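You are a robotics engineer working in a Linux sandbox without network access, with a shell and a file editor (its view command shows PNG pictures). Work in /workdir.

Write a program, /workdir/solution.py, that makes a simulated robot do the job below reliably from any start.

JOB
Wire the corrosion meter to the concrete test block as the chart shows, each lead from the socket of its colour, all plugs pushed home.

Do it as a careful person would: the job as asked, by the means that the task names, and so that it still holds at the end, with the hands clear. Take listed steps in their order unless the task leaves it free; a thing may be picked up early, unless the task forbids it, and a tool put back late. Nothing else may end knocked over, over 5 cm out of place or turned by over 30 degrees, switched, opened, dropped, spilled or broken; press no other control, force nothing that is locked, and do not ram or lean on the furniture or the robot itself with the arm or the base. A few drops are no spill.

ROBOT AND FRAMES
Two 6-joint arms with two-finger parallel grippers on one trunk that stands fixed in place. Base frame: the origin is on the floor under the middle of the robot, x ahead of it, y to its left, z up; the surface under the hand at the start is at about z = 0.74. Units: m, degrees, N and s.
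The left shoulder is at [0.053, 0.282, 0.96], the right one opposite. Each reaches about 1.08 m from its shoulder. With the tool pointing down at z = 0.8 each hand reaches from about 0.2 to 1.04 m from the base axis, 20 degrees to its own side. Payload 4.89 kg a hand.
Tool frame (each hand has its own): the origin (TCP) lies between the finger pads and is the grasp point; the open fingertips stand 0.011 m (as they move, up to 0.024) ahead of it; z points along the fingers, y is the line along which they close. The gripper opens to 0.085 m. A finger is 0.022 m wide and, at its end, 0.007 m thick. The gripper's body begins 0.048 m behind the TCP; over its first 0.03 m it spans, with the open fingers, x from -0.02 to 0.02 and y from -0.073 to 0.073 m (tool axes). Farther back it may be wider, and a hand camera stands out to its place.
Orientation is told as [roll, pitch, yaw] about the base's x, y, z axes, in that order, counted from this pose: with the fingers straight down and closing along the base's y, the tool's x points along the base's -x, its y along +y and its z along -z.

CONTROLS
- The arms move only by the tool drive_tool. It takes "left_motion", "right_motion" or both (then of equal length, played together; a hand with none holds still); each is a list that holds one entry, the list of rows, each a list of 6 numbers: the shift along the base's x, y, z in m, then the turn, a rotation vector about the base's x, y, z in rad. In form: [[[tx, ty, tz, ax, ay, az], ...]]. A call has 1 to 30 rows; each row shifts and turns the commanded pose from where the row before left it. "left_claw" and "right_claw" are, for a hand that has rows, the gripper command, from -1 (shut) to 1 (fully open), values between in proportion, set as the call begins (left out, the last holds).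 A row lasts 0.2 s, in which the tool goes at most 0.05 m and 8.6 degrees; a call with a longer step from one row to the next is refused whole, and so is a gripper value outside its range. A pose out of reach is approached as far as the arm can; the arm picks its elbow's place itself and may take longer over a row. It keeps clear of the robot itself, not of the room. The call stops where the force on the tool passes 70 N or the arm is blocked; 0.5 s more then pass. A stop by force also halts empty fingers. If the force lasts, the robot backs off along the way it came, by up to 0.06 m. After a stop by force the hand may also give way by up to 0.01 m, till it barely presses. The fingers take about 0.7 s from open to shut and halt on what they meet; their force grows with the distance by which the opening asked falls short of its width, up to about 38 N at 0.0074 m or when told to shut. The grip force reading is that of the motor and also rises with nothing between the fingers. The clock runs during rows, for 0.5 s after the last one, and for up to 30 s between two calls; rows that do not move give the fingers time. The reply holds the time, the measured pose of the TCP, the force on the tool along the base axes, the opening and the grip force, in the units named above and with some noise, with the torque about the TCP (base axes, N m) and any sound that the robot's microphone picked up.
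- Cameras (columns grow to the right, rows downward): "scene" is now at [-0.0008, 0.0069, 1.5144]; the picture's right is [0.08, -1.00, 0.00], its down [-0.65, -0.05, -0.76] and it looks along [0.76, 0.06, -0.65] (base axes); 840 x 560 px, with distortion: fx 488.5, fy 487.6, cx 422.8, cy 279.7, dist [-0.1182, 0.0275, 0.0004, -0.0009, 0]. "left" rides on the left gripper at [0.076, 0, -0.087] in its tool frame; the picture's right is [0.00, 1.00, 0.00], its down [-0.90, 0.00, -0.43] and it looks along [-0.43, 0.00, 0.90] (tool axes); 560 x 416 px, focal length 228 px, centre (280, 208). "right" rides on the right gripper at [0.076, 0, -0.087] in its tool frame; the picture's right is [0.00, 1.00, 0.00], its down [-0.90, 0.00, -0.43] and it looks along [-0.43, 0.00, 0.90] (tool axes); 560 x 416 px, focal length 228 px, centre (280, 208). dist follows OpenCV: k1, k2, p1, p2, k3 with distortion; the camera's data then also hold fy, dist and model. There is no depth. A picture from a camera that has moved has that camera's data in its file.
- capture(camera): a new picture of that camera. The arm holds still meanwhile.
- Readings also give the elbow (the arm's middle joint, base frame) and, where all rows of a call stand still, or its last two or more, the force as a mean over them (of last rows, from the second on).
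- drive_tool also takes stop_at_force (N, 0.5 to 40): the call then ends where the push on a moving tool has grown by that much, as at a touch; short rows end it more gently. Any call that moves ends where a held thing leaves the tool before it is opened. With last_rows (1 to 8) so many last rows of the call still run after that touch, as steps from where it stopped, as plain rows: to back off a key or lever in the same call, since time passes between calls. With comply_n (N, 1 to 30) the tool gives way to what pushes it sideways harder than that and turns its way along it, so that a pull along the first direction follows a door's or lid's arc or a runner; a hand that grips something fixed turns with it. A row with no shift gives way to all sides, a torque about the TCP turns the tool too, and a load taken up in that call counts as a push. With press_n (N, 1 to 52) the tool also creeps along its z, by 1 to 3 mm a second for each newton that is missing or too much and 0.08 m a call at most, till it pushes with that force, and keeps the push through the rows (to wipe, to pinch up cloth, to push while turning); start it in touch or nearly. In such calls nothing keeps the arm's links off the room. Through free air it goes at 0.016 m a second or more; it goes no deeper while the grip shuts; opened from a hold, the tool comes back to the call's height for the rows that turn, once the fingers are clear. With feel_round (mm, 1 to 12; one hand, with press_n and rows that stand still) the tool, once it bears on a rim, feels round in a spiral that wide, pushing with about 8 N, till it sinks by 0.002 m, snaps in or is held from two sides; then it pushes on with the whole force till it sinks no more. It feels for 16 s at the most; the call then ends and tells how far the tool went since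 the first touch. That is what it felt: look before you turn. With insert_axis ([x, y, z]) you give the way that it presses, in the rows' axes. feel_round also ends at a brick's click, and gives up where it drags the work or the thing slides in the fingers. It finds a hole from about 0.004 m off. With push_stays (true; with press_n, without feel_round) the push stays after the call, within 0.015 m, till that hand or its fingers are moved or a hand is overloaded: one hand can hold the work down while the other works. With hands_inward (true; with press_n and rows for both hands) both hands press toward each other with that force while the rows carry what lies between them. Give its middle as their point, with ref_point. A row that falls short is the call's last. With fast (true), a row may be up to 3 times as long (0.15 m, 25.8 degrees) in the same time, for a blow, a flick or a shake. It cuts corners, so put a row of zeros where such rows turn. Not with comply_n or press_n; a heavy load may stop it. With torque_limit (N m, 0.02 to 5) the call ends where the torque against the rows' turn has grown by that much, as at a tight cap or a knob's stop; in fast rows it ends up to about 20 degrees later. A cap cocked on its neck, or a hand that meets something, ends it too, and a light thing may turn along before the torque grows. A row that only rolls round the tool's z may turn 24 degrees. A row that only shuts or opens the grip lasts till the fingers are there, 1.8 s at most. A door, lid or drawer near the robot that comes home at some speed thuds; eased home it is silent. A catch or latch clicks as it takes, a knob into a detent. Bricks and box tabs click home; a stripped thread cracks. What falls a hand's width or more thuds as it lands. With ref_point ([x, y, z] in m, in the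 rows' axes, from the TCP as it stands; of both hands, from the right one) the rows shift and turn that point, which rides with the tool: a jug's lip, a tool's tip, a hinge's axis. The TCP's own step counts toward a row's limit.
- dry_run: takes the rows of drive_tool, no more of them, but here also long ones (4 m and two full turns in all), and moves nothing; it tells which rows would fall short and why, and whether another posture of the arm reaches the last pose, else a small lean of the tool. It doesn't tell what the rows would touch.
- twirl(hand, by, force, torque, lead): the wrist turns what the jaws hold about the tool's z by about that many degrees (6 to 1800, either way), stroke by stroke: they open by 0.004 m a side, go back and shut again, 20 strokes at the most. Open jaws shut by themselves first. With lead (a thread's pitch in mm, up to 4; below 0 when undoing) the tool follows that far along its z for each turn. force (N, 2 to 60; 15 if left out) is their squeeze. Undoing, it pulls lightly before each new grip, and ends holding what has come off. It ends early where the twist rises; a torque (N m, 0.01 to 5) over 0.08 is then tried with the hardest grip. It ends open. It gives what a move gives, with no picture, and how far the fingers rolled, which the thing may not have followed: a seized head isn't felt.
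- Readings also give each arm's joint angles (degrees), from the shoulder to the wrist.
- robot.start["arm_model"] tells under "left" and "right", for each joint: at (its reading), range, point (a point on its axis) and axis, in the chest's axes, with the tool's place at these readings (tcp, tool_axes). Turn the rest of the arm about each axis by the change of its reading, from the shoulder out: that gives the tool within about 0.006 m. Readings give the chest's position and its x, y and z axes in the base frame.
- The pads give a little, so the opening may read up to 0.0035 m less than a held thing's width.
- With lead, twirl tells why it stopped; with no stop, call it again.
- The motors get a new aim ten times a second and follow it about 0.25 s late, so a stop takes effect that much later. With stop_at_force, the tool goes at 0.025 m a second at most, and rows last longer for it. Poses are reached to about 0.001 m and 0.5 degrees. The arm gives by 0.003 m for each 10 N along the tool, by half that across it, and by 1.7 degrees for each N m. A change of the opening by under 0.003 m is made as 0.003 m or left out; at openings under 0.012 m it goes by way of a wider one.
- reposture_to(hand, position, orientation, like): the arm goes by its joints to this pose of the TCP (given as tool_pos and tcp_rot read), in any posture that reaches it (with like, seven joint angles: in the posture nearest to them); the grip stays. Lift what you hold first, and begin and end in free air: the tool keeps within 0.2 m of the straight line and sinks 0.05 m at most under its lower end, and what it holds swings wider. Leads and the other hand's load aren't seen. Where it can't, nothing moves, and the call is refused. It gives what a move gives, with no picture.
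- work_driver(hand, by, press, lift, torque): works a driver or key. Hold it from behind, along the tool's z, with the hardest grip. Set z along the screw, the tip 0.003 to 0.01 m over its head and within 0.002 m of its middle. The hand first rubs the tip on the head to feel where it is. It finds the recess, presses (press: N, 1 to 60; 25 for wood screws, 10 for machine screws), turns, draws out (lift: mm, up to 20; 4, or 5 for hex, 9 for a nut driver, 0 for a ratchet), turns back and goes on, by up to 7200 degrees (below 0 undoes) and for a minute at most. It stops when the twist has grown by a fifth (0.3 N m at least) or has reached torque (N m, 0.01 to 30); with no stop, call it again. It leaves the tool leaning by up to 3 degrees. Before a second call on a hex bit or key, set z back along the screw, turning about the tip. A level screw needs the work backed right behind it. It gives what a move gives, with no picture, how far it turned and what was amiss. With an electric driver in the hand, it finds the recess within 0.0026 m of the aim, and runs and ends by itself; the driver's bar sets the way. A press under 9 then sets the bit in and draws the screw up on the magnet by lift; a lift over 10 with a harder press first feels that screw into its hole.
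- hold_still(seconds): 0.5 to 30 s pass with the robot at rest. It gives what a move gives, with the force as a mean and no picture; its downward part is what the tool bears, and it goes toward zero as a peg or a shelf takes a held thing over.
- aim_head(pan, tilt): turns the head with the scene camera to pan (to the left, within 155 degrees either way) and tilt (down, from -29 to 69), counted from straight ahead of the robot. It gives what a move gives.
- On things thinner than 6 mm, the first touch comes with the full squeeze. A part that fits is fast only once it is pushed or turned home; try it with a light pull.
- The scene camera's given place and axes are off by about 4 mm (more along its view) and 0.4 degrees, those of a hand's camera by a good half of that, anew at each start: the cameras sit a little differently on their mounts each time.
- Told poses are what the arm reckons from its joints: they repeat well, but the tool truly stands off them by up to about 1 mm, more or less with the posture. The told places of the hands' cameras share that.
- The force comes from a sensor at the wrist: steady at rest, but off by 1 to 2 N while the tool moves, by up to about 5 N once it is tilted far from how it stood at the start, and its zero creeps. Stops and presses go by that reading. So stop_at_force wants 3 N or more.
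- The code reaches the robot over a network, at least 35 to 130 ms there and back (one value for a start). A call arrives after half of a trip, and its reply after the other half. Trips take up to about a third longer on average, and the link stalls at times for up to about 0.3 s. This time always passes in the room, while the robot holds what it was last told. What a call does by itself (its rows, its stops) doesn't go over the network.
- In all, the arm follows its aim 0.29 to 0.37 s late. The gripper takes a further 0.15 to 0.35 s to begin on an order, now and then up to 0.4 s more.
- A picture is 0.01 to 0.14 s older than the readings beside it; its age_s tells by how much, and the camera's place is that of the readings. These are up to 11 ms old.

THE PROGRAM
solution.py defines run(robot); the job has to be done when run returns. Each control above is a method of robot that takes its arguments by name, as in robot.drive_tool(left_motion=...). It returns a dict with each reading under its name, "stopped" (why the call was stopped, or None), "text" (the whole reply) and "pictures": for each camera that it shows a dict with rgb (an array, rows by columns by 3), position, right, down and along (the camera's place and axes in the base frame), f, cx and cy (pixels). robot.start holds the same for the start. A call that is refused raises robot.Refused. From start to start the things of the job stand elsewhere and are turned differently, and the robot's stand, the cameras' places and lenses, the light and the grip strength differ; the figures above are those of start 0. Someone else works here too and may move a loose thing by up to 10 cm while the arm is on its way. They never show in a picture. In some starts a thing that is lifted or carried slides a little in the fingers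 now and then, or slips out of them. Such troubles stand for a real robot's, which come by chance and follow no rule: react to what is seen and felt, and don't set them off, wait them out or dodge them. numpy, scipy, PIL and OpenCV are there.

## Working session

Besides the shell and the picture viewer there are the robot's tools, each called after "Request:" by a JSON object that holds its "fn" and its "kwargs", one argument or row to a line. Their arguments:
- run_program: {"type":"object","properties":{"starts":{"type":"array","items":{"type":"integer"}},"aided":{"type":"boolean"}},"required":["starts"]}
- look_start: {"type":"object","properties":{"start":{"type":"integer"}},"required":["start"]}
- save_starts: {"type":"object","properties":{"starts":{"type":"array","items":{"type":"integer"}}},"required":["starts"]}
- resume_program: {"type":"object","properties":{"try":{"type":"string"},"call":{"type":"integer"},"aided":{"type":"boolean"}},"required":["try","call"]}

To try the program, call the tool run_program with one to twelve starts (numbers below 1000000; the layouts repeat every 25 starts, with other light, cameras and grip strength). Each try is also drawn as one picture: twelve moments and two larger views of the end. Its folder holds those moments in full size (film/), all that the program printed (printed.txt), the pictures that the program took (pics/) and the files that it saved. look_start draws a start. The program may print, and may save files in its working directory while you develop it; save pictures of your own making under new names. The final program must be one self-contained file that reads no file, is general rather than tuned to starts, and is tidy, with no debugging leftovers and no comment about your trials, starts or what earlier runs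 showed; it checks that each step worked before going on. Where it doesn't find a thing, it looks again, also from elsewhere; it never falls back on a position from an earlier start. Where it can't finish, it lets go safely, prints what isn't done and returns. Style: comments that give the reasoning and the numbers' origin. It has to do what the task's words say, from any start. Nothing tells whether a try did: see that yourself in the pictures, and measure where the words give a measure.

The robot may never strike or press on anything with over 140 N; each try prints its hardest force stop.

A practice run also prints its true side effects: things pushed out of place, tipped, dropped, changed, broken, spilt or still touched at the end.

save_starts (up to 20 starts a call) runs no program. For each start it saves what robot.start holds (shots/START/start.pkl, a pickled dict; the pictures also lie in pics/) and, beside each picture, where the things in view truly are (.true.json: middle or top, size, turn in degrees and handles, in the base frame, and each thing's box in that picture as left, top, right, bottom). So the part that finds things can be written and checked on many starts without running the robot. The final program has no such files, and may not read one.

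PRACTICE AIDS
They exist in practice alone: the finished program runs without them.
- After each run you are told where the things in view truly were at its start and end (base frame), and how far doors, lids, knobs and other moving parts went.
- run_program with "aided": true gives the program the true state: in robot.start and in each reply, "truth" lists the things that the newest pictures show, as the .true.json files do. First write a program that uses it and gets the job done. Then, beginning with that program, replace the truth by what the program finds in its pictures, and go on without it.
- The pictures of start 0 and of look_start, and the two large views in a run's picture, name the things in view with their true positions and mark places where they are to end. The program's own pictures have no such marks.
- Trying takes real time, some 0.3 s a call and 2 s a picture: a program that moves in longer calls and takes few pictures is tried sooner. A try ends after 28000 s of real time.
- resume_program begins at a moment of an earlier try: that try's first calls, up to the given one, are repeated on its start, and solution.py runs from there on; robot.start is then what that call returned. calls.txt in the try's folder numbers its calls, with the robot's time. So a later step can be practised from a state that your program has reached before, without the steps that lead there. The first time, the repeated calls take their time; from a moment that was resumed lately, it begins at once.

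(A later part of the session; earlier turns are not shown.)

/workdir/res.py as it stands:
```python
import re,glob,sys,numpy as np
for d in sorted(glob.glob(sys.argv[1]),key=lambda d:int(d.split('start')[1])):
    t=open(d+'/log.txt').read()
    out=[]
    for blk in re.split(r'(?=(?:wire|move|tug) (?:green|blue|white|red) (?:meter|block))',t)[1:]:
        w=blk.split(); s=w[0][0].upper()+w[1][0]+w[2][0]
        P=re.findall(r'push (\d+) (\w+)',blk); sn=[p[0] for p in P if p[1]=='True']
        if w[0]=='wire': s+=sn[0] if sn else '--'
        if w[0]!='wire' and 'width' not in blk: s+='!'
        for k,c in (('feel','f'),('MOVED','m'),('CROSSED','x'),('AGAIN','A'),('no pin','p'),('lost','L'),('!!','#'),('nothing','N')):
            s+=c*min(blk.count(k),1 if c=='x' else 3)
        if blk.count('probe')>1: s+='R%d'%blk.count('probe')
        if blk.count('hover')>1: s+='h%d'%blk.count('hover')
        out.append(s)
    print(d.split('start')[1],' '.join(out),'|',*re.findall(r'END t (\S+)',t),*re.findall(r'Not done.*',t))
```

Request:
{"fn": "run_program", "kwargs": {
  "starts": [2,3,11,14,15,17,19,20],
  "aided": true
}}

```text
start 2: the program ran to its end; ended at 434 s after 274 calls; force stops 0; side effects: none; picture: runs/011_start2/film.png
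truly, at the start (base frame, m): meter lead middle [0.815, 0.071, 0.743]; banana plug middle [0.78, 0.359, 0.746], turned -142.0 degrees; banana plug middle [0.861, -0.215, 0.746], turned -34.0 degrees; meter lead middle [0.827, -0.034, 0.743]; banana plug middle [0.803, 0.256, 0.749], turned -166.0 degrees; banana plug middle [0.842, -0.325, 0.746], turned 6.0 degrees; meter lead middle [0.685, 0.114, 0.742]; banana plug middle [0.696, 0.407, 0.746], turned 64.0 degrees; banana plug middle [0.675, -0.179, 0.746], turned 92.0 degrees; meter lead middle [0.77, -0.022, 0.742]; banana plug middle [0.734, 0.268, 0.746], turned 73.0 degrees; banana plug middle [0.806, -0.313, 0.746], turned 133.0 degrees; guard rod middle [0.925, 0.523, 0.818], turned 90.0 degrees; spool spacer middle [0.719, 0.542, 0.747], turned 90.0 degrees; spool spacer middle [0.784, 0.573, 0.747], turned 90.0 degrees; guard rod middle [0.925, 0.581, 0.818], turned 90.0 degrees
truly, at the end (base frame, m): meter lead middle [0.75, 0.001, 0.761]; banana plug middle [0.857, 0.211, 0.79], turned -46.0 degrees; banana plug middle [0.858, -0.209, 0.79], turned 89.0 degrees; meter lead middle [0.752, -0.054, 0.759]; banana plug middle [0.857, 0.161, 0.79], turned 62.0 degrees; banana plug middle [0.858, -0.259, 0.79], turned -143.0 degrees; meter lead middle [0.712, -0.011, 0.759]; banana plug middle [0.857, 0.111, 0.79], turned 48.0 degrees; banana plug middle [0.858, -0.109, 0.79], turned -143.0 degrees; meter lead middle [0.726, -0.036, 0.758]; banana plug middle [0.857, 0.061, 0.79], turned -69.0 degrees; banana plug middle [0.858, -0.159, 0.79], turned 80.0 degrees; guard rod middle [0.925, 0.523, 0.818], turned 90.0 degrees; spool spacer middle [0.719, 0.542, 0.747], turned 90.0 degrees; guard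 rod middle [0.925, 0.581, 0.818], turned 90.0 degrees; spool spacer middle [0.784, 0.573, 0.747], turned 90.0 degrees
END t 434.1 [4, 4]

start 3: the program ran to its end; ended at 427 s after 276 calls; force stops 0; side effects: none; picture: runs/011_start3/film.png
truly, at the start (base frame, m): meter lead middle [0.639, 0.025, 0.743]; banana plug middle [0.673, 0.314, 0.746], turned 24.0 degrees; banana plug middle [0.603, -0.265, 0.746], turned 175.0 degrees; meter lead middle [0.79, 0.045, 0.744]; banana plug middle [0.812, 0.337, 0.746], turned 3.0 degrees; banana plug middle [0.784, -0.246, 0.749], turned -177.0 degrees; meter lead middle [0.644, -0.097, 0.743]; banana plug middle [0.628, 0.195, 0.746], turned -46.0 degrees; banana plug middle [0.662, -0.388, 0.746], turned 108.0 degrees; meter lead middle [0.788, -0.108, 0.743]; banana plug middle [0.781, 0.182, 0.747], turned -93.0 degrees; banana plug middle [0.802, -0.398, 0.746], turned 2.0 degrees; spool spacer middle [0.67, 0.491, 0.747], turned 90.0 degrees
truly, at the end (base frame, m): meter lead middle [0.7, -0.051, 0.765]; banana plug middle [0.808, 0.16, 0.79], turned 46.0 degrees; banana plug middle [0.808, -0.26, 0.79], turned 76.0 degrees; meter lead middle [0.702, -0.094, 0.758]; banana plug middle [0.808, 0.11, 0.79], turned 27.0 degrees; banana plug middle [0.808, -0.31, 0.79], turned 117.0 degrees; meter lead middle [0.667, -0.076, 0.757]; banana plug middle [0.808, 0.06, 0.79], turned 71.0 degrees; banana plug middle [0.808, -0.16, 0.79], turned 118.0 degrees; meter lead middle [0.708, -0.09, 0.758]; banana plug middle [0.808, 0.01, 0.79], turned 102.0 degrees; banana plug middle [0.808, -0.21, 0.79], turned 117.0 degrees; guard rod middle [0.876, 0.471, 0.818], turned 90.0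 degrees; spool spacer middle [0.67, 0.491, 0.747], turned 90.0 degrees; spool spacer middle [0.735, 0.522, 0.747], turned 90.0 degrees; rod holder middle [0.875, 0.5, 0.76], turned -90.0 degrees
END t 427.1 [4, 4]

start 11: the program ran to its end; ended at 527 s after 337 calls; force stops 0; side effects: none; picture: runs/011_start11/film.png
truly, at the start (base frame, m): meter lead middle [0.683, -0.079, 0.742]; banana plug middle [0.727, 0.208, 0.746], turned 50.0 degrees; banana plug middle [0.679, -0.372, 0.746], turned 73.0 degrees; meter lead middle [0.785, 0.069, 0.742]; banana plug middle [0.77, 0.362, 0.746], turned 68.0 degrees; banana plug middle [0.801, -0.223, 0.746], turned 81.0 degrees; meter lead middle [0.649, 0.008, 0.742]; banana plug middle [0.668, 0.301, 0.746], turned 58.0 degrees; banana plug middle [0.632, -0.284, 0.746], turned 87.0 degrees; meter lead middle [0.763, -0.134, 0.743]; banana plug middle [0.809, 0.156, 0.747], turned -108.0 degrees; banana plug middle [0.745, -0.426, 0.746], turned 105.0 degrees; spool spacer middle [0.67, 0.491, 0.747], turned 90.0 degrees; guard rod middle [0.876, 0.471, 0.818], turned 90.0 degrees; spool spacer middle [0.735, 0.522, 0.747], turned 90.0 degrees; spool spacer middle [0.67, 0.553, 0.747], turned 90.0 degrees
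truly, at the end (base frame, m): meter lead middle [0.729, -0.082, 0.765]; banana plug middle [0.808, 0.16, 0.79], turned -89.0 degrees; banana plug middle [0.808, -0.26, 0.79], turned -102.0 degrees; meter lead middle [0.708, -0.089, 0.764]; banana plug middle [0.808, 0.11, 0.79], turned 10.0 degrees; banana plug middle [0.808, -0.31, 0.79], turned -7.0 degrees; meter lead middle [0.698, -0.118, 0.761]; banana plug middle [0.808, 0.06, 0.79], turned 80.0 degrees; banana plug middle [0.808, -0.16, 0.79], turned 104.0 degrees; meter lead middle [0.715, -0.164, 0.76]; banana plug middle [0.808, 0.01, 0.79], turned 60.0 degrees; banana plug middle [0.808, -0.21, 0.79], turned -178.0 degrees; guard rod middle [0.876, 0.471, 0.818], turned 90.0 degrees; spool spacer middle [0.67, 0.491, 0.747], turned 90.0 degrees; guard rod middle [0.876, 0.53, 0.818], turned 90.0 degrees; spool spacer middle [0.735, 0.522, 0.747], turned 90.0 degrees
END t 527.4 [4, 4]

start 14: the program ran to its end; ended at 435 s after 275 calls; force stops 0; side effects: none; picture: runs/011_start14/film.png
truly, at the start (base frame, m): meter lead middle [0.723, 0.061, 0.742]; banana plug middle [0.746, 0.353, 0.746], turned 80.0 degrees; banana plug middle [0.7, -0.231, 0.746], turned 67.0 degrees; meter lead middle [0.802, 0.005, 0.743]; banana plug middle [0.801, 0.295, 0.746], turned -143.0 degrees; banana plug middle [0.816, -0.284, 0.749], turned 1.0 degrees; meter lead middle [0.656, 0.084, 0.742]; banana plug middle [0.649, 0.377, 0.746], turned 68.0 degrees; banana plug middle [0.664, -0.209, 0.746], turned 95.0 degrees; meter lead middle [0.787, -0.08, 0.744]; banana plug middle [0.785, 0.208, 0.746], turned -27.0 degrees; banana plug middle [0.811, -0.37, 0.746], turned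 140.0 degrees; spool spacer middle [0.719, 0.542, 0.747], turned 90.0 degrees; guard rod middle [0.925, 0.523, 0.818], turned 90.0 degrees; spool spacer middle [0.784, 0.573, 0.747], turned 90.0 degrees
truly, at the end (base frame, m): meter lead middle [0.752, -0.01, 0.758]; banana plug middle [0.857, 0.211, 0.79], turned 75.0 degrees; banana plug middle [0.858, -0.209, 0.79], turned 123.0 degrees; meter lead middle [0.751, -0.049, 0.762]; banana plug middle [0.857, 0.161, 0.79], turned -89.0 degrees; banana plug middle [0.858, -0.259, 0.79], turned 174.0 degrees; meter lead middle [0.73, -0.042, 0.757]; banana plug middle [0.857, 0.111, 0.79], turned 55.0 degrees; banana plug middle [0.858, -0.109, 0.79], turned 152.0 degrees; meter lead middle [0.751, -0.087, 0.754]; banana plug middle [0.857, 0.061, 0.79], turned 52.0 degrees; banana plug middle [0.858, -0.159, 0.79], turned 91.0 degrees; guard rod middle [0.925, 0.523, 0.818], turned 90.0 degrees; spool spacer middle [0.719, 0.542, 0.747], turned 90.0 degrees; guard rod middle [0.925, 0.581, 0.818], turned 90.0 degrees; wiring chart middle [1.15, 0.058, 0.918], turned -93.0 degrees
END t 434.8 [4, 4]

start 15: the program ran to its end; ended at 360 s after 238 calls; force stops 0; side effects: none; picture: runs/011_start15/film.png
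truly, at the start (base frame, m): meter lead middle [0.667, 0.027, 0.742]; banana plug middle [0.66, 0.319, 0.746], turned 90.0 degrees; banana plug middle [0.636, -0.264, 0.746], turned 55.0 degrees; meter lead middle [0.753, 0.007, 0.742]; banana plug middle [0.763, 0.3, 0.746], turned 59.0 degrees; banana plug middle [0.743, -0.286, 0.746], turned 83.0 degrees; meter lead middle [0.631, -0.065, 0.742]; banana plug middle [0.655, 0.225, 0.746], turned 39.0 degrees; banana plug middle [0.608, -0.356, 0.746], turned 70.0 degrees; meter lead middle [0.7, -0.123, 0.742]; banana plug middle [0.714, 0.169, 0.746], turned 63.0 degrees; banana plug middle [0.686, -0.416, 0.746], turned 121.0 degrees; spool spacer middle [0.67, 0.491, 0.747], turned 90.0 degrees
truly, at the end (base frame, m): meter lead middle [0.701, -0.05, 0.759]; banana plug middle [0.808, 0.16, 0.79], turned 57.0 degrees; banana plug middle [0.808, -0.26, 0.79], turned -61.0 degrees; meter lead middle [0.704, -0.098, 0.758]; banana plug middle [0.808, 0.11, 0.79], turned 72.0 degrees; banana plug middle [0.808, -0.31, 0.79], turned -166.0 degrees; meter lead middle [0.662, -0.055, 0.759]; banana plug middle [0.808, 0.06, 0.79], turned 64.0 degrees; banana plug middle [0.808, -0.16, 0.79], turned 139.0 degrees; meter lead middle [0.663, -0.1, 0.759]; banana plug middle [0.808, 0.01, 0.79], turned 78.0 degrees; banana plug middle [0.808, -0.21, 0.79], turned 152.0 degrees; guard rod middle [0.876, 0.471, 0.818], turned 90.0 degrees; spool spacer middle [0.67, 0.491, 0.747], turned 90.0 degrees; guard rod middle [0.876, 0.53, 0.818], turned 90.0 degrees; spool spacer middle [0.735, 0.522, 0.747], turned 90.0 degrees
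END t 360.2 [4, 4]

start 17: the program ran to its end; ended at 378 s after 250 calls; force stops 0; side effects: none; picture: runs/011_start17/film.png
truly, at the start (base frame, m): meter lead middle [0.669, -0.141, 0.742]; banana plug middle [0.657, 0.152, 0.746], turned 70.0 degrees; banana plug middle [0.678, -0.434, 0.746], turned 75.0 degrees; meter lead middle [0.741, 0.016, 0.742]; banana plug middle [0.708, 0.304, 0.746], turned 14.0 degrees; banana plug middle [0.778, -0.272, 0.746], turned 21.0 degrees; meter lead middle [0.677, -0.155, 0.743]; banana plug middle [0.616, 0.127, 0.746], turned 150.0 degrees; banana plug middle [0.715, -0.441, 0.746], turned 27.0 degrees; meter lead middle [0.748, -0.069, 0.744]; banana plug middle [0.768, 0.222, 0.746], turned 145.0 degrees; banana plug middle [0.724, -0.361, 0.746], turned 147.0 degrees
truly, at the end (base frame, m): meter lead middle [0.704, -0.06, 0.76]; banana plug middle [0.808, 0.16, 0.79], turned -22.0 degrees; banana plug middle [0.808, -0.26, 0.79], turned 155.0 degrees; meter lead middle [0.723, -0.094, 0.764]; banana plug middle [0.808, 0.11, 0.79], turned -81.0 degrees; banana plug middle [0.808, -0.31, 0.79], turned 90.0 degrees; meter lead middle [0.677, -0.085, 0.758]; banana plug middle [0.808, 0.06, 0.79], turned 80.0 degrees; banana plug middle [0.808, -0.16, 0.79], turned 132.0 degrees; meter lead middle [0.691, -0.058, 0.762]; banana plug middle [0.808, 0.01, 0.79], turned -75.0 degrees; banana plug middle [0.808, -0.21, 0.79], turned -128.0 degrees; guard rod middle [0.876, 0.472, 0.818], turned 90.0 degrees; guard rod middle [0.876, 0.53, 0.818], turned 90.0 degrees; rod holder middle [0.875, 0.5, 0.76], turned -90.0 degrees
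END t 378.0 [4, 4]

start 19: the program ran to its end; ended at 401 s after 264 calls; force stops 0; side effects: none; picture: runs/011_start19/film.png
truly, at the start (base frame, m): meter lead middle [0.757, -0.092, 0.742]; banana plug middle [0.708, 0.197, 0.746], turned 107.0 degrees; banana plug middle [0.805, -0.381, 0.746], turned 98.0 degrees; meter lead middle [0.713, -0.076, 0.744]; banana plug middle [0.666, 0.21, 0.746], turned -21.0 degrees; banana plug middle [0.764, -0.361, 0.747], turned -75.0 degrees; meter lead middle [0.627, -0.209, 0.742]; banana plug middle [0.614, 0.084, 0.746], turned 69.0 degrees; banana plug middle [0.639, -0.502, 0.746], turned 96.0 degrees; meter lead middle [0.741, -0.259, 0.742]; banana plug middle [0.717, 0.028, 0.746], turned -66.0 degrees; banana plug middle [0.764, -0.549, 0.746], turned -180.0 degrees; spool spacer middle [0.67, 0.391, 0.747], turned 90.0 degrees
truly, at the end (base frame, m): meter lead middle [0.716, -0.15, 0.758]; banana plug middle [0.808, 0.06, 0.79], turned 49.0 degrees; banana plug middle [0.808, -0.36, 0.79], turned 142.0 degrees; meter lead middle [0.714, -0.203, 0.759]; banana plug middle [0.808, 0.01, 0.79], turned 84.0 degrees; banana plug middle [0.808, -0.41, 0.79], turned -147.0 degrees; meter lead middle [0.662, -0.155, 0.759]; banana plug middle [0.808, -0.04, 0.79], turned 76.0 degrees; banana plug middle [0.808, -0.26, 0.79], turned -134.0 degrees; meter lead middle [0.71, -0.249, 0.759]; banana plug middle [0.808, -0.09, 0.79], turned 85.0 degrees; banana plug middle [0.808, -0.31, 0.79], turned 104.0 degrees; guard rod middle [0.876, 0.371, 0.818], turned 90.0 degrees; spool spacer middle [0.67, 0.391, 0.747], turned 90.0 degrees; guard rod middle [0.876, 0.43, 0.818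], turned 90.0 degrees; spool spacer middle [0.735, 0.422, 0.747], turned 90.0 degrees
END t 400.9 [4, 4]

start 20: the program ran to its end; ended at 398 s after 246 calls; force stops 0; side effects: none; picture: runs/011_start20/film.png
truly, at the start (base frame, m): meter lead middle [0.787, 0.028, 0.742]; banana plug middle [0.799, 0.321, 0.746], turned 82.0 degrees; banana plug middle [0.775, -0.265, 0.746], turned 69.0 degrees; meter lead middle [0.642, 0.052, 0.743]; banana plug middle [0.641, 0.345, 0.746], turned 69.0 degrees; banana plug middle [0.676, -0.237, 0.747], turned -71.0 degrees; meter lead middle [0.665, -0.065, 0.742]; banana plug middle [0.683, 0.227, 0.746], turned 50.0 degrees; banana plug middle [0.635, -0.355, 0.746], turned 109.0 degrees; meter lead middle [0.735, 0.015, 0.742]; banana plug middle [0.759, 0.307, 0.746], turned 61.0 degrees; banana plug middle [0.711, -0.277, 0.746], turned 122.0 degrees; guard rod middle [0.876, 0.471, 0.818], turned 90.0 degrees; spool spacer middle [0.67, 0.491, 0.747], turned 90.0 degrees
truly, at the end (base frame, m): meter lead middle [0.713, -0.038, 0.758]; banana plug middle [0.808, 0.16, 0.79], turned 104.0 degrees; banana plug middle [0.808, -0.26, 0.79], turned -148.0 degrees; meter lead middle [0.702, -0.094, 0.758]; banana plug middle [0.808, 0.11, 0.79], turned -70.0 degrees; banana plug middle [0.808, -0.31, 0.79], turned -112.0 degrees; meter lead middle [0.684, -0.069, 0.758]; banana plug middle [0.808, 0.06, 0.79], turned 95.0 degrees; banana plug middle [0.808, -0.16, 0.79], turned 122.0 degrees; meter lead middle [0.723, -0.048, 0.765]; banana plug middle [0.808, 0.01, 0.79], turned 72.0 degrees; banana plug middle [0.808, -0.21, 0.79], turned -103.0 degrees; guard rod middle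 [0.876, 0.471, 0.818], turned 90.0 degrees; spool spacer middle [0.67, 0.491, 0.747], turned 90.0 degrees; guard rod middle [0.876, 0.53, 0.818], turned 90.0 degrees; spool spacer middle [0.735, 0.522, 0.747], turned 90.0 degrees
END t 398.2 [4, 4]
```

```bash
cd /workdir && ls && wc -l src/* && python3 res.py 'runs/011*'
```

```text
base.py
build.sh
geo.py
info.py
lib.py
mont.py
montage.py
p1.py
p2.py
pics
res.py
runs
shots
solution.py
src
src_v1
start0
t10.py
t11.py
t12.py
t13.py
t14.py
t15.py
t16.py
t17.py
t17s.py
t18.py
t19.py
t2.py
t3.py
t4.py
t5.py
t6.py
t7.py
t8.py
t9.py
top.py
v
   78 src/a_core.py
  373 src/b_see.py
   80 src/c_arm.py
  550 src/d_job.py
   35 src/z_dev.py
 1116 total
2 Mgb Mbm Mbb Mrb Wwm20 Wwb20 Wrm20 Wrb28m Wbb20m Wbm28 Wgm20 Wgb20 | 434.1
3 Mbm Mbb Mrmx Mrb Wwb20 Wwm28m Wrb20 Wrm20 Wbm20 Wbb28x Wgb28f Wgm20 | 427.1
11 Mbb Mrm Wwm20 Wwb28 Wrb28 Wrm20 Wgb28f Wgm20 Wbm20 Wbb--x Wbb--x Tbb! Wbb--xNN Wbb-- Tbb Wbb28mx | 527.4
14 Mbm Mbb Wwm28 Wwb20 Wrb20 Wrm28x Wgm34 Wgb20 Wbb20NNN Wbm34fm | 434.8
15 Mbb Wwb20 Wwm20 Wrb28f Wrm20 Wbm28f Wbb20f Wgm28 Wgb28 | 360.2
17 Mbb Mrm Wwb20 Wwm28 Wrm20 Wrb20 Wbm28 Wbb28 Wgb28f Wgm20f | 378.0
19 Mgb Mbb Wrb28 Wrm20 Wwb20 Wwm20 Wbm28 Wgm20 Wgb--x Wbb20 Wgb20 | 400.9
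20 Mgm Mgb Wwb20 Wwm20 Wrm20 Wrb20 Wbm20 Wbb20 Wgm28 Wgb20 | 398.2
```

```bash
cd /workdir && cat src/a_core.py src/b_see.py
```

```text
"""Wire the corrosion meter to the concrete test block as the chart shows.

The left hand serves the meter and the right hand the block. Only the hand cameras are
used: they see the small parts from near by, and the arms never block them.
Lengths are in m, angles in degrees and forces in N.
"""
from collections import Counter
from dataclasses import dataclass
from itertools import permutations

import cv2
import numpy as np
from scipy.optimize import least_squares
from scipy.spatial.transform import Rotation
from scipy.special import expit

UP = np.array([0.0, 0.0, 1.0])

# The bench and the two panels. The sizes of all parts are measured from pictures of them.
BENCH = 0.74            # height of the bench top
BENCH_FRONT = 0.25      # from the panels' faces to the bench's front edge
SOCKET_HEIGHT = 0.05    # above the bench
SOCKET_PITCH = 0.05
DISC_RADIUS = 0.0125    # of the coloured disc round a socket
CASE = np.array([[0.0, -0.125, -SOCKET_HEIGHT], [0.15, 0.125, 0.062]])  # either device, from its row's middle
BENCH_TOP = np.array([[0.004 - BENCH_FRONT, -0.8, -SOCKET_HEIGHT - 0.001], [0.1, 0.5, -SOCKET_HEIGHT]])  # from the meter's
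COLOURS = ("green", "blue", "white", "red")   # the meter's sockets, from left to right

# The chart's four terminal dots, and the piece of each line that rises straight from its dot.
CHART_HEIGHT = 0.158
CHART_PITCH = 0.084
CHART_DOT = 0.011
CHART_STUB = (0.016, 0.018, 0.020)

# A plug, along its axis from the middle of its square body.
BODY_LENGTH = 0.032
BODY_WIDTH = 0.013
PIN_TIP = 0.034
RELIEF_END = -0.026
CORD_WIDTH = 0.004
LYING = BENCH + BODY_WIDTH / 2

# The gripper.
OPEN = 0.085
FINGERTIP = 0.0235      # ahead of the TCP while the fingers are nearly shut
FINGER_WIDTH = 0.022
FINGER_THICKNESS = 0.007


def unit(vectors):
    return vectors / np.linalg.norm(vectors, axis=-1, keepdims=True)


def heading(yaw):
    return np.array([np.cos(np.radians(yaw)), np.sin(np.radians(yaw)), 0.0])


def wrap(angle):
    return (angle + 180) % 360 - 180


def frame(yaw, pitch=0.0):
    """Axes (as columns) whose x points along yaw and rises by pitch."""
    return Rotation.from_euler("ZY", [yaw, -pitch], degrees=True).as_matrix()


FINGERS_DOWN = np.diag([-1.0, 1.0, -1.0])


def tool_axes(yaw, tilt):
    """The tool facing along yaw, its camera behind it and its fingers tilted forward."""
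    return frame(yaw, tilt) @ FINGERS_DOWN


def box_corners(low, high):
    return np.array(np.meshgrid(*zip(low, high))).reshape(3, -1).T


# ---------------------------------------------------------------- pictures

class View:
    """One picture of a hand camera. mount is the camera's error: a shift and a turn in its own axes."""

    def __init__(self, picture, mount):
        self.rgb = picture["rgb"].astype(np.float32)
        # In logarithms, brightness and colour cast are offsets that drop out of differences.
        self.log = np.log(cv2.GaussianBlur(self.rgb, (0, 0), 0.7) + 8)
        self.told = np.array(picture["position"]), np.array([picture[k] for k in ("right", "down", "along")])
        self.focal = picture["f"]
        self.middle = np.array([picture["cx"], picture["cy"]]) - 0.5
        self.remount(mount)

    def remount(self, mount):
        place, axes = self.told
        self.place = place + mount[:3] @ axes
        self.axes = Rotation.from_rotvec(mount[3:]).as_matrix() @ axes

    def pixels(self, points):
        seen = (points - self.place) @ self.axes.T
        return self.middle + self.focal * seen[..., :2] / np.maximum(seen[..., 2:], 1e-3)

    def contains(self, points):
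        pixels = self.pixels(points)
        return bool(((pixels > 0) & (pixels < self.rgb.shape[1::-1])).all())

    def rays(self):
        rows, columns = np.indices(self.rgb.shape[:2])
        slopes = (np.dstack([columns, rows]) - self.middle) / self.focal
        return np.dstack([slopes, np.ones_like(rows)]) @ self.axes

    def shows_box(self, origin, axes, low, high):
        """Mask of the pixels whose rays pass through a box."""
        start, ways = (self.place - origin) @ axes, self.rays() @ axes + 1e-12
        first, second = (low - start) / ways, (high - start) / ways
        return np.minimum(first, second).max(2).clip(0) < np.maximum(first, second).min(2)


def sample(image, pixels, outside=0.0):
    shape = pixels.shape[:-1]
    places = pixels.reshape(-1, shape[-1], 2).astype(np.float32)
    values = cv2.remap(image, places, None, cv2.INTER_LINEAR, borderValue=[outside] * 4)
    return values.reshape(shape + image.shape[2:])


def level_grid(low, high, z, step):
    x, y = np.meshgrid(np.arange(low[0], high[0], step), np.arange(low[1], high[1], step), indexing="ij")
    return np.dstack([x, y, np.full_like(x, z)])


# ---------------------------------------------------------------- sockets and chart

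# Weights on red, green and blue under which each disc stands out from its panel.
TINTS = {"green": (-0.5, 1, -0.5), "blue": (-1, 0, 1), "red": (1, -1, 0),
         "white": (1 / 3,) * 3, "grey": (-1 / 3,) * 3}


@dataclass
class Row:
    """Four upright discs side by side; yaw is the way into their face."""
    centre: np.ndarray
    yaw: float
    pitch: float = SOCKET_PITCH

    def disc(self, index):
        return self.centre + (1.5 - index) * self.pitch * heading(self.yaw + 90)

    def rim(self, index, radius, count):
        angles = np.arange(count) * 2 * np.pi / count
        ring = np.outer(np.cos(angles), heading(self.yaw + 90)) + np.outer(np.sin(angles), UP)
        return self.disc(index) + radius * ring

    def local(self, points):
        return (points - self.centre) @ frame(self.yaw)


def find_row(view, tints, height, pitch, radius, x_range):
    """The best row of discs at that height above the bench, and the contrast of its faintest disc."""
    step = 0.002
    grid = level_grid((x_range[0], -0.7), (x_range[1], 0.7), BENCH + height, step)
    ring = Row(np.zeros(3), 0, 0).rim(0, radius, 8)
    inner, outer = (np.array([sample(view.log, view.pixels(grid + scale * r), np.nan) for r in ring])
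                    for scale in (0.52, 1.32))
    # Lettering or a line may spoil one sample inside a disc and two outside it.
    contrast = {tint: np.sort(inner @ TINTS[tint], 0)[1] - np.sort(outer @ TINTS[tint], 0)[-3] for tint in set(tints)}
    in_view = np.isfinite(outer).all((0, 3))
    best, best_score = None, -np.inf
    for yaw in range(-24, 25, 2):
        discs = []
        for index, tint in enumerate(tints):
            shift = Row(np.zeros(3), yaw, pitch).disc(index) / step
            discs.append(cv2.warpAffine(np.where(in_view, contrast[tint], -1).astype(np.float32),
                                        np.float32([[1, 0, -shift[1]], [0, 1, -shift[0]]]),
                                        in_view.shape[::-1], borderValue=-1))
        score = np.min(discs, 0) + 0.1 * np.mean(discs, 0)
        cell = np.unravel_index(score.argmax(), score.shape)
        if score[cell] > best_score:
            best, best_score = Row(grid[cell], yaw, pitch), score[cell]
    return best, best_score


def edge_offsets(image, pixels, normals, reach):
    """How far along each normal the image falls most steeply, to a fraction of a pixel."""
    steps = np.arange(-reach - 1, reach + 1.01, 0.25)
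    profile = sample(image, pixels[:, None] + steps[:, None] * normals[:, None])
    fall = profile[:, :-8] - profile[:, 8:]
    near_peak = np.abs(np.arange(fall.shape[1]) - fall.argmax(1)[:, None]) <= 8
    weight = np.maximum(fall - 0.6 * fall.max(1, keepdims=True), 0) * near_peak + 1e-9
    return weight @ steps[4:-4] / weight.sum(1)


def sight_discs(view, tints, row):
    """(index, rim pixels, outward normals) for each disc that the open fingers leave in view."""
    discs = []
    for index, tint in enumerate(tints):
        rim = view.pixels(row.rim(index, DISC_RADIUS, 24))
        normals = unit(np.roll(rim, 1, 0) - np.roll(rim, -1, 0))[:, ::-1] * [1, -1]
        normals *= np.sign(((rim - rim.mean(0)) * normals).sum(1))[:, None]
        # The open fingers fill the picture below row 240, but for 80 px to each side of its middle.
        sideways, lowest = np.abs(rim[:, 0] - view.middle[0]).max(), rim[:, 1].max()
        if lowest < 232 and sideways < 260 or lowest < 350 and sideways < 70:
            discs.append((index, view.rgb @ np.float32(TINTS[tint]), rim, normals))
    if not discs:
        return []
    # The row is known to a few millimetres only, so first slide all rims together onto the discs.
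    shifts = np.mgrid[-14:15, -14:15].reshape(2, -1).T[:, None]
    fit = sum((sample(image, rim + shifts - 1.5 * normals) - sample(image, rim + shifts + 1.5 * normals)).sum(1)
              for _, image, rim, normals in discs)
    shift = shifts[fit.argmax()]
    return [(index, rim + shift + normals * edge_offsets(image, rim + shift, normals, 3)[:, None], normals)
            for index, image, rim, normals in discs]


def calibrate(views, tints, row):
    """Fit the row and the camera's mount to views from several sides; also gives the misfit in px."""
    # The mount is good to about 2.5 mm and 0.25 degrees; a rim pixel is trusted to about 1 px.
    spread = np.array([0.0025] * 3 + [np.radians(0.25)] * 3)
    state = np.r_[row.centre[:2], row.yaw, DISC_RADIUS, np.zeros(6)]

    def row_of(state):
        # The height isn't fitted: views from above can't tell it from the camera's own error.
        return Row(np.r_[state[:2], BENCH + SOCKET_HEIGHT], state[2])

    def misfit(state):
        errors = [state[4:] / spread]
        for view, discs in zip(views, sightings):
            view.remount(state[4:])
            errors += [((view.pixels(row_of(state).rim(index, state[3], 24)) - rim) * normals).sum(1)
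                       for index, rim, normals in discs]
        return np.concatenate(errors)

    for _ in range(2):
        sightings = [sight_discs(view, tints, row_of(state)) for view in views]
        if sum(map(len, sightings)) < len(views):
            return row, np.zeros(6), np.inf
        fit = least_squares(misfit, state, loss="soft_l1", x_scale=np.r_[0.001, 0.001, 1, 0.001, spread])
        state = fit.x
    return row_of(state), state[4:], np.median(np.abs(fit.fun))


def read_chart(view, face):
    """The colours on the block's terminals from left to right, or None if the chart isn't clear."""
    dots, contrast = find_row(view, ["grey"] * 4, CHART_HEIGHT, CHART_PITCH, CHART_DOT, (face + 0.1, face + 0.35))
    tints = []
    for index in range(4):
        # A patch of paper just over the dot, with the line somewhere in it.
        across = dots.disc(index) + np.outer(np.linspace(-0.015, 0.015, 31), heading(dots.yaw + 90))
        patch = sample(view.log, view.pixels(across + np.outer(CHART_STUB, UP)[:, None])).mean(0)
        change = patch - np.median(patch, 0)
        tints.append({colour: (change @ TINTS[colour]).max() for colour in ("green", "blue", "red")})
    # The white line has no tint: it is the one that is left.
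    orders = sorted(((sum(tint.get(colour, 0) for tint, colour in zip(tints, order)), order)
                     for order in permutations(COLOURS)), reverse=True)
    print("chart", round(contrast, 2), dots, [round(o[0], 2) for o in orders[:2]])  #DEV
    return orders[0][1] if contrast > 0.3 and orders[0][0] - orders[1][0] > 0.15 else None


# ---------------------------------------------------------------- plugs

@dataclass
class Plug:
    colour: str
    centre: np.ndarray   # of the body
    yaw: float           # the way that the pin points
    score: float = 0.0   # how well its outline fits, 0 to 1
    crossed: bool = False  # another lead lies over its body or its pin


def round_part(start, end, start_radius, end_radius):
    angles = np.arange(8) * np.pi / 4
    return np.array([(x, radius * np.cos(a), radius * np.sin(a))
                     for x, radius in ((start, start_radius), (end, end_radius)) for a in angles])


HALF_BODY = np.array([BODY_LENGTH, BODY_WIDTH, BODY_WIDTH]) / 2
BODY = np.vstack([box_corners(bevel - HALF_BODY, HALF_BODY - bevel) for bevel in 0.0012 * (1 - np.eye(3))])
RELIEF = round_part(-HALF_BODY[0], RELIEF_END, 0.0045, 0.003)
CORD_END = round_part(RELIEF_END, RELIEF_END - 0.014, 0.002, 0.002)
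PIN = round_part(HALF_BODY[0], PIN_TIP, 0.002, 0.002)


def outside_by(view, corners, pixels):
    """How far (px) each pixel lies outside the outline of a convex part; below 0 inside."""
    corners = view.pixels(corners)
    hull = corners[cv2.convexHull(corners.astype(np.float32), returnPoints=False)[:, 0]]
    normals = unit(np.roll(hull, -1, 0) - hull)[:, ::-1] * [1, -1]
    return (pixels @ normals.T - (hull * normals).sum(1)).max(1)


class LeadMaps:
    """How strongly each pixel of a view shows each lead's colour; hidden marks the pixels to ignore."""

    def __init__(self, view, hidden, bench):
        self.view = view
        self.visible = (~hidden).astype(np.float32)
        tone = self.bench_tone(view.log, bench)
        change = view.log - tone
        red, blue, light = change[..., 0] - change[..., 1], change[..., 2] - change[..., 1], change.mean(2)
        # Each map is scaled to about 1 by how that colour differs from the green bench.
        # White lacks the bench's green, of which glare leaves little; the black fingers lack it too.
        neutral = (red + blue) / np.maximum(tone @ np.float32([-1, 2, -1]), 0.12)
        pale = (red > -0.02) & (red < 0.35) & (blue > 0.01) & (blue < 0.3)
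        strengths = {"red": (red - 0.2) / 0.7,
                     "green": np.minimum(-red / 0.36, -blue / 0.28),
                     "blue": np.minimum(blue - 0.1, blue - red - 0.1) / 0.45,
                     "white": pale * np.minimum(neutral + light.clip(0) - 0.2, (light + 0.55) / 0.3)}
        self.maps = {colour: strength.clip(0, 1) * self.visible for colour, strength in strengths.items()}

    @staticmethod
    def bench_tone(log, bench):
        """The bench's own colour at each pixel: a local mean that weeds out what lies on it."""
        def blur(image):
            small = cv2.resize(image, None, fx=0.25, fy=0.25, interpolation=cv2.INTER_AREA)
            return cv2.resize(cv2.GaussianBlur(small, (0, 0), 4), log.shape[1::-1])

        tone = usual = np.median(log[bench], 0)
        for spread in (0.3, 0.15, 0.1):
            change = log - tone
            oddness = np.linalg.norm(change - 0.8 * change.mean(2, keepdims=True), axis=2)
            weight = (bench / (1 + (oddness / spread) ** 4)).astype(np.float32)
            tone = (blur(log * weight[..., None]) + 1e-3 * usual) / (blur(weight)[..., None] + 1e-3)
        return tone

    def others(self, *colours):
        return np.max([strength for other, strength in self.maps.items() if other not in colours], 0)

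    def fit(self, colour, pose, start, steps, prior=lambda state: []):
        """Fit a plug's outline; pose turns a state into its centre and axes. Gives state and score."""
        def distance(state, parts):
            centre, axes = pose(state)
            return np.min([outside_by(self.view, centre + part @ axes.T, pixels) for part in parts], 0)

        def misfit(state):
            drawn = expit(-distance(state, (BODY, RELIEF, CORD_END)) / 0.6)
            return np.r_[weight * (drawn - shown), prior(state)]

        state, others = np.array(start, float), self.others(colour)
        for margin in (7, 4):
            centre, axes = pose(state)
            if not self.view.contains(centre + np.r_[BODY, RELIEF] @ axes.T):
                return state, 0.0
            corners = self.view.pixels(centre + np.r_[BODY, CORD_END, PIN] @ axes.T)
            low = np.maximum(corners.min(0) - margin, 0).astype(int)
            high = np.minimum(corners.max(0) + margin, self.visible.shape[::-1]).astype(int)
            pixels = np.mgrid[low[0]:high[0], low[1]:high[1]].reshape(2, -1).T
            pixels = pixels[distance(state, (BODY, RELIEF, PIN)) < margin]
            at = pixels[:, 1], pixels[:, 0]
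            body = distance(state, (BODY,)) < -1
            # Another lead may lie over this one, so where it shows nothing is known.
            weight = self.visible[at] * (1 - 2 * others[at]).clip(0)
            shown = self.maps[colour][at]
            level = np.percentile(shown[body], 70) if body.any() else 0
            shown = (shown / max(level, 0.45)).clip(0, 1)
            state = least_squares(misfit, state, x_scale=steps, max_nfev=15).x
        body = distance(state, (BODY,)) < -1
        around = distance(state, (BODY, RELIEF, CORD_END)) > 1.5
        relief = (distance(state, (RELIEF, CORD_END)) < 0) & (distance(state, (BODY,)) > 1)

        def mean(part):
            # What is hidden counts half against a plug.
            return (weight * shown)[part].sum() / ((weight[part] + 1).sum() / 2 + 1e-6)

        return state, (mean(body) - 2 * mean(around)) * min(1.0, 0.5 + mean(relief))

    def crossed(self, colour, centre, axes):
        """Whether another lead shows on the line along the top of a plug's body and pin."""
        line = centre + np.linspace((-0.012, 0, HALF_BODY[2]), (PIN_TIP, 0, 0.003), 47) @ axes.T
        body, pin = np.split(self.view.pixels(line)[None], [26], axis=1)
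        # The pin's glint looks white. A cord shows over 3 mm on end.
        shown = np.r_[sample(self.others(colour), body)[0], sample(self.others(colour, "white"), pin)[0]]
        return np.min([shown[:-3], shown[1:-2], shown[2:-1], shown[3:]], 0).max() > 0.5

    def lying_plugs(self, colour, low, high):
        """The plugs of a colour that lie on the bench between the corners low and high."""
        step = 0.001
        grid = level_grid(low, high, LYING, step)
        pixels = self.view.pixels(grid)
        # Over 11 mm a body fills the window, while a cord 4 mm thick fills under half of it.
        filled = cv2.blur(sample(self.maps[colour], pixels), (11, 11))
        plugs = []
        for _ in range(5):
            cell = np.unravel_index(filled.argmax(), filled.shape)
            if filled[cell] < 0.4:
                break
            cv2.circle(filled, (int(cell[1]), int(cell[0])), 26, 0, -1)
            centre, yaw = self.long_axis(colour, grid[cell])
            fits = [self.fit(colour, lambda s: (np.r_[s[:2], LYING], frame(s[2])),
                             (*centre[:2], yaw + turn), (step, step, 3)) for turn in (0, 180)]
            state, score = max(fits, key=lambda fit: fit[1])
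            print("    cand", colour, state.round(3), [round(f[1], 2) for f in fits]) if VERBOSE else None  #DEV
            if score > 0.45:
                centre = np.r_[state[:2], LYING]
                plugs.append(Plug(colour, centre, wrap(state[2]), score, self.crossed(colour, centre, frame(state[2]))))
        return distinct(plugs)

    def long_axis(self, colour, near):
        """Rough middle and direction of the body that contains the point near."""
        body = level_grid((-0.015, -0.005), (0.0151, 0.0051), 0, 0.0025).reshape(-1, 3)
        tries = [(near + along * heading(yaw) + across * heading(yaw + 90), yaw) for yaw in range(0, 180, 10)
                 for along in np.arange(-0.012, 0.0121, 0.003) for across in (-0.002, 0, 0.002)]
        turned = {yaw: body @ frame(yaw).T for yaw in range(0, 180, 10)}
        points = np.array([centre + turned[yaw] for centre, yaw in tries])
        shown = self.maps[colour] + 0.4 * self.others(colour)
        return tries[sample(shown, self.view.pixels(points)).sum(1).argmax()]

    def on_bench(self, strength):
        """Where the pixels of a map lie, if they show a cord on the bench."""
        rays = self.view.rays()[strength > 0.5]
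        return self.view.place + rays * (BENCH + CORD_WIDTH / 2 - self.view.place[2]) / rays[:, 2:]

    def cord_spots(self, colour):
        """(point, yaw) of the places where a cord lies straight, with a finger's room from other leads."""
        own, others = self.on_bench(self.maps[colour]), self.on_bench(self.others(colour))
        spots = []
        for point in own[::max(1, len(own) // 300)]:
            near = own[np.linalg.norm(own - point, axis=1) < 0.018]
            if len(near) < 20 or (np.linalg.norm(others - point, axis=1) < 0.016).sum() > 4:
                continue
            # Over 36 mm, the pixels of a straight cord spread by about 10 mm along it and 1 mm across.
            spreads, ways = np.linalg.eigh(np.cov(near[:, :2].T))
            if spreads[0] < 0.002 ** 2 and spreads[1] > 0.009 ** 2:
                spots.append((near.mean(0), np.degrees(np.arctan2(ways[1, 1], ways[0, 1]))))
        return spots


# Seen from behind, a held plug's outline ends at these points of its body's front edge and its pin's tip.
MARKS = np.array([[0.0155, 0, 0.0056], [PIN_TIP, 0, 0.0008]])


def mark_rows(view, centre, axes):
    """The picture rows of the marks of a held plug that sits about there, or None if its pin doesn't show."""
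    down = np.array([[0.0, 1.0]])
    corners = view.pixels(centre + (MARKS[0] + [[0, -0.004, 0], [0, 0.004, 0]]) @ axes.T)
    plug, behind = sample(view.rgb, corners + [[(0, -4)], [(0, 5)]]).mean(1)
    front = (corners[:, 1] + edge_offsets(view.rgb @ (plug - behind), corners, down, 3)).mean()
    # The brass pin has more of both red and green than of blue; nothing else on the bench has.
    brass = view.log[..., :2].min(2) - view.log[..., 2]
    tip = np.array([(view.pixels(centre + axes @ MARKS[1])[0] + beside, front + 9) for beside in (-0.7, 0, 0.7)])
    tip[:, 1] += edge_offsets(brass, tip, down, 5)
    pin, beyond = sample(brass, tip + [[(0, -2)], [(0, 3)]]).mean(1)
    return np.array([front, tip[:, 1].mean()]) if pin - beyond > 0.12 else None


def distinct(plugs):
    """The plugs by falling score, without second sightings of the same one."""
    kept = []
    for plug in sorted(plugs, key=lambda plug: -plug.score):
        if all(other.colour != plug.colour or np.linalg.norm(other.centre - plug.centre) > 0.02 for other in kept):
            kept.append(plug)
    return kept
```

```bash
cd /workdir && cat src/c_arm.py src/z_dev.py build.sh
```

```text
# ---------------------------------------------------------------- arms

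STILL = [0.0] * 6


class Arm:
    """One arm with its gripper and camera. Rows are steps from the commanded pose, which aim follows."""

    def __init__(self, robot, side):
        self.robot, self.side, self.reply = robot, side, robot.start
        self.aim = self.pose
        self.mount = np.zeros(6)
        self.snapped = False
        position, axes = self.pose
        self.camera = (robot.start["pictures"][side]["position"] - position) @ axes

    @property
    def pose(self):
        turn = Rotation.from_euler("xyz", self.reply[f"{self.side}_tcp_rot"], degrees=True)
        return np.array(self.reply[f"{self.side}_tool_pos"]), turn.as_matrix() @ FINGERS_DOWN

    @property
    def width(self):
        return self.reply[f"{self.side}_width"]

    @property
    def force(self):
        return np.array(self.reply[f"{self.side}_wrist_force"])

    def drive(self, rows, opening=None, **options):
        if opening is not None:
            options[f"{self.side}_claw"] = 2 * opening / OPEN - 1
        self.reply = self.robot.drive_tool(**{f"{self.side}_motion": [rows]}, **options)
        self.snapped |= "heard: snap" in self.reply["text"]

    def grip(self, opening):
        self.drive([STILL], opening)

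    def move(self, position, axes=None, step=0.04, **options):
        """Go straight to a pose; False if the arm was stopped or fell short."""
        start, start_axes = self.aim
        axes = start_axes if axes is None else axes
        way = np.r_[position - start, Rotation.from_matrix(axes @ start_axes.T).as_rotvec()]
        count = int(np.ceil(max(np.linalg.norm(way[:3]) / step, np.degrees(np.linalg.norm(way[3:])) / 8, 1)))
        count = min(count, 29)
        self.drive([(way / count).tolist()] * count + [STILL], **options)
        stopped = self.reply["stopped"] or ""
        if "lies on the row's line" in stopped and np.linalg.norm(way[:3]) > 1e-4:
            # After a touch the commanded pose lies on the same line, as far along as the tool got.
            share = (self.pose[0] - start) @ way[:3] / (way[:3] @ way[:3])
            self.aim = start + share * way[:3], Rotation.from_rotvec(share * way[3:]).as_matrix() @ start_axes
            return False
        if stopped or "out of reach" in self.reply["text"] or not options.get("stop_at_force") and not self.at(position, axes):
            self.aim = self.pose
            return False
        self.aim = position, axes
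        return True

    def shift(self, by, **options):
        return self.move(self.aim[0] + by, **options)

    def at(self, position, axes, distance=0.006, angle=5):
        reached, reached_axes = self.pose
        turn = Rotation.from_matrix(axes @ reached_axes.T).magnitude()
        return np.linalg.norm(reached - position) < distance and np.degrees(turn) < angle

    def move_exactly(self, position, axes, **options):
        """Move, then take out what is left between the commanded and the measured pose."""
        if self.move(position, axes, **options) and not self.at(position, axes, 0.0005, 0.4):
            self.aim = self.pose
            self.move(position, axes)

    def look(self):
        picture = self.robot.capture(camera=self.side)["pictures"][self.side]
        # The camera's told place and the tool's differ by up to 1 mm with the posture. Reckoned
        # from the tool, whatever is seen lies in the same frame as the hand that is to reach it.
        position, axes = self.pose
        return View({**picture, "position": position + axes @ self.camera}, self.mount)




VERBOSE = False
import pickle, builtins, traceback
_log = open("log.txt", "w")
def print(*a):
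    builtins.print(*a, file=_log, flush=True)
class Logged:
    def __init__(s, robot):
        s.r = robot; s.start = robot.start; s.Refused = robot.Refused; s.last = robot.start; s.n = 0; s.calls = 0
        s.f = open("detail.txt", "w")
    def __getattr__(s, name):
        def call(**k):
            r = getattr(s.r, name)(**k); s.calls += 1
            if name == "capture":
                pic = dict(r["pictures"][k["camera"]]); pic["read"] = {a: b for a, b in s.last.items() if a not in ("pictures", "truth", "arm_model")}
                pic["truth"] = r.get("truth"); pic["side"] = k["camera"]
                pic["tag"] = [f.name for f in traceback.extract_stack()[:-1] if f.name not in ("look", "lead_maps")][-1]
                rgb = pic.pop("rgb"); pic["png"] = cv2.imencode(".png", rgb)[1]
                pickle.dump(pic, open(f"shot{s.n:03d}_{k['camera']}_{pic['tag']}.pkl", "wb"))
                builtins.print(s.calls, "shot", s.n, pic["tag"], file=s.f, flush=True)
                _log.write(f"[{s.n}]"); s.n += 1
            else:
                s.last = r
                h = "left" if "left_motion" in k or k.get("hand") == "left" else "right"
                extra = [l for l in r["text"].split("\n") if not l.startswith(("t:", "left_", "right_", "chest", "head "))]
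                builtins.print(s.calls, h[0], r["t"], {a: b for a, b in k.items() if "motion" not in a}, r[h + "_tool_pos"], r[h + "_tcp_rot"], r[h + "_wrist_force"], r[h + "_width"], r[h + "_gripper_force"], extra, file=s.f, flush=True)
                if (r["stopped"] and "as much as was asked" not in r["stopped"]) and "it sank" not in r["stopped"] or any("heard" in l and "snap" not in l for l in extra):
                    print("   !!", s.calls, [e for e in extra if "joints allow" not in e])
            return r
        return call
    def finish(s, job):
        pickle.dump({st.name: (st.row.centre, st.row.yaw, st.arm.mount, st.colours, st.wired, st.arm.camera) for st in job.stations if st.row}, open("state.pkl", "wb"))
        print("END t", s.last["t"], "calls", s.calls, [sorted(st.wired) for st in job.stations])
        builtins.print("END t", s.last["t"], [len(st.wired) for st in job.stations])
#!/bin/bash
cd /workdir
if [ "$1" = final ]; then cat src/[a-d]_*.py | grep -v '#DEV' > solution.py; else cat src/[a-d]_*.py src/z_dev.py > solution.py; fi
python3 -c "import ast;ast.parse(open('/workdir/solution.py').read())" && wc -l solution.py
```

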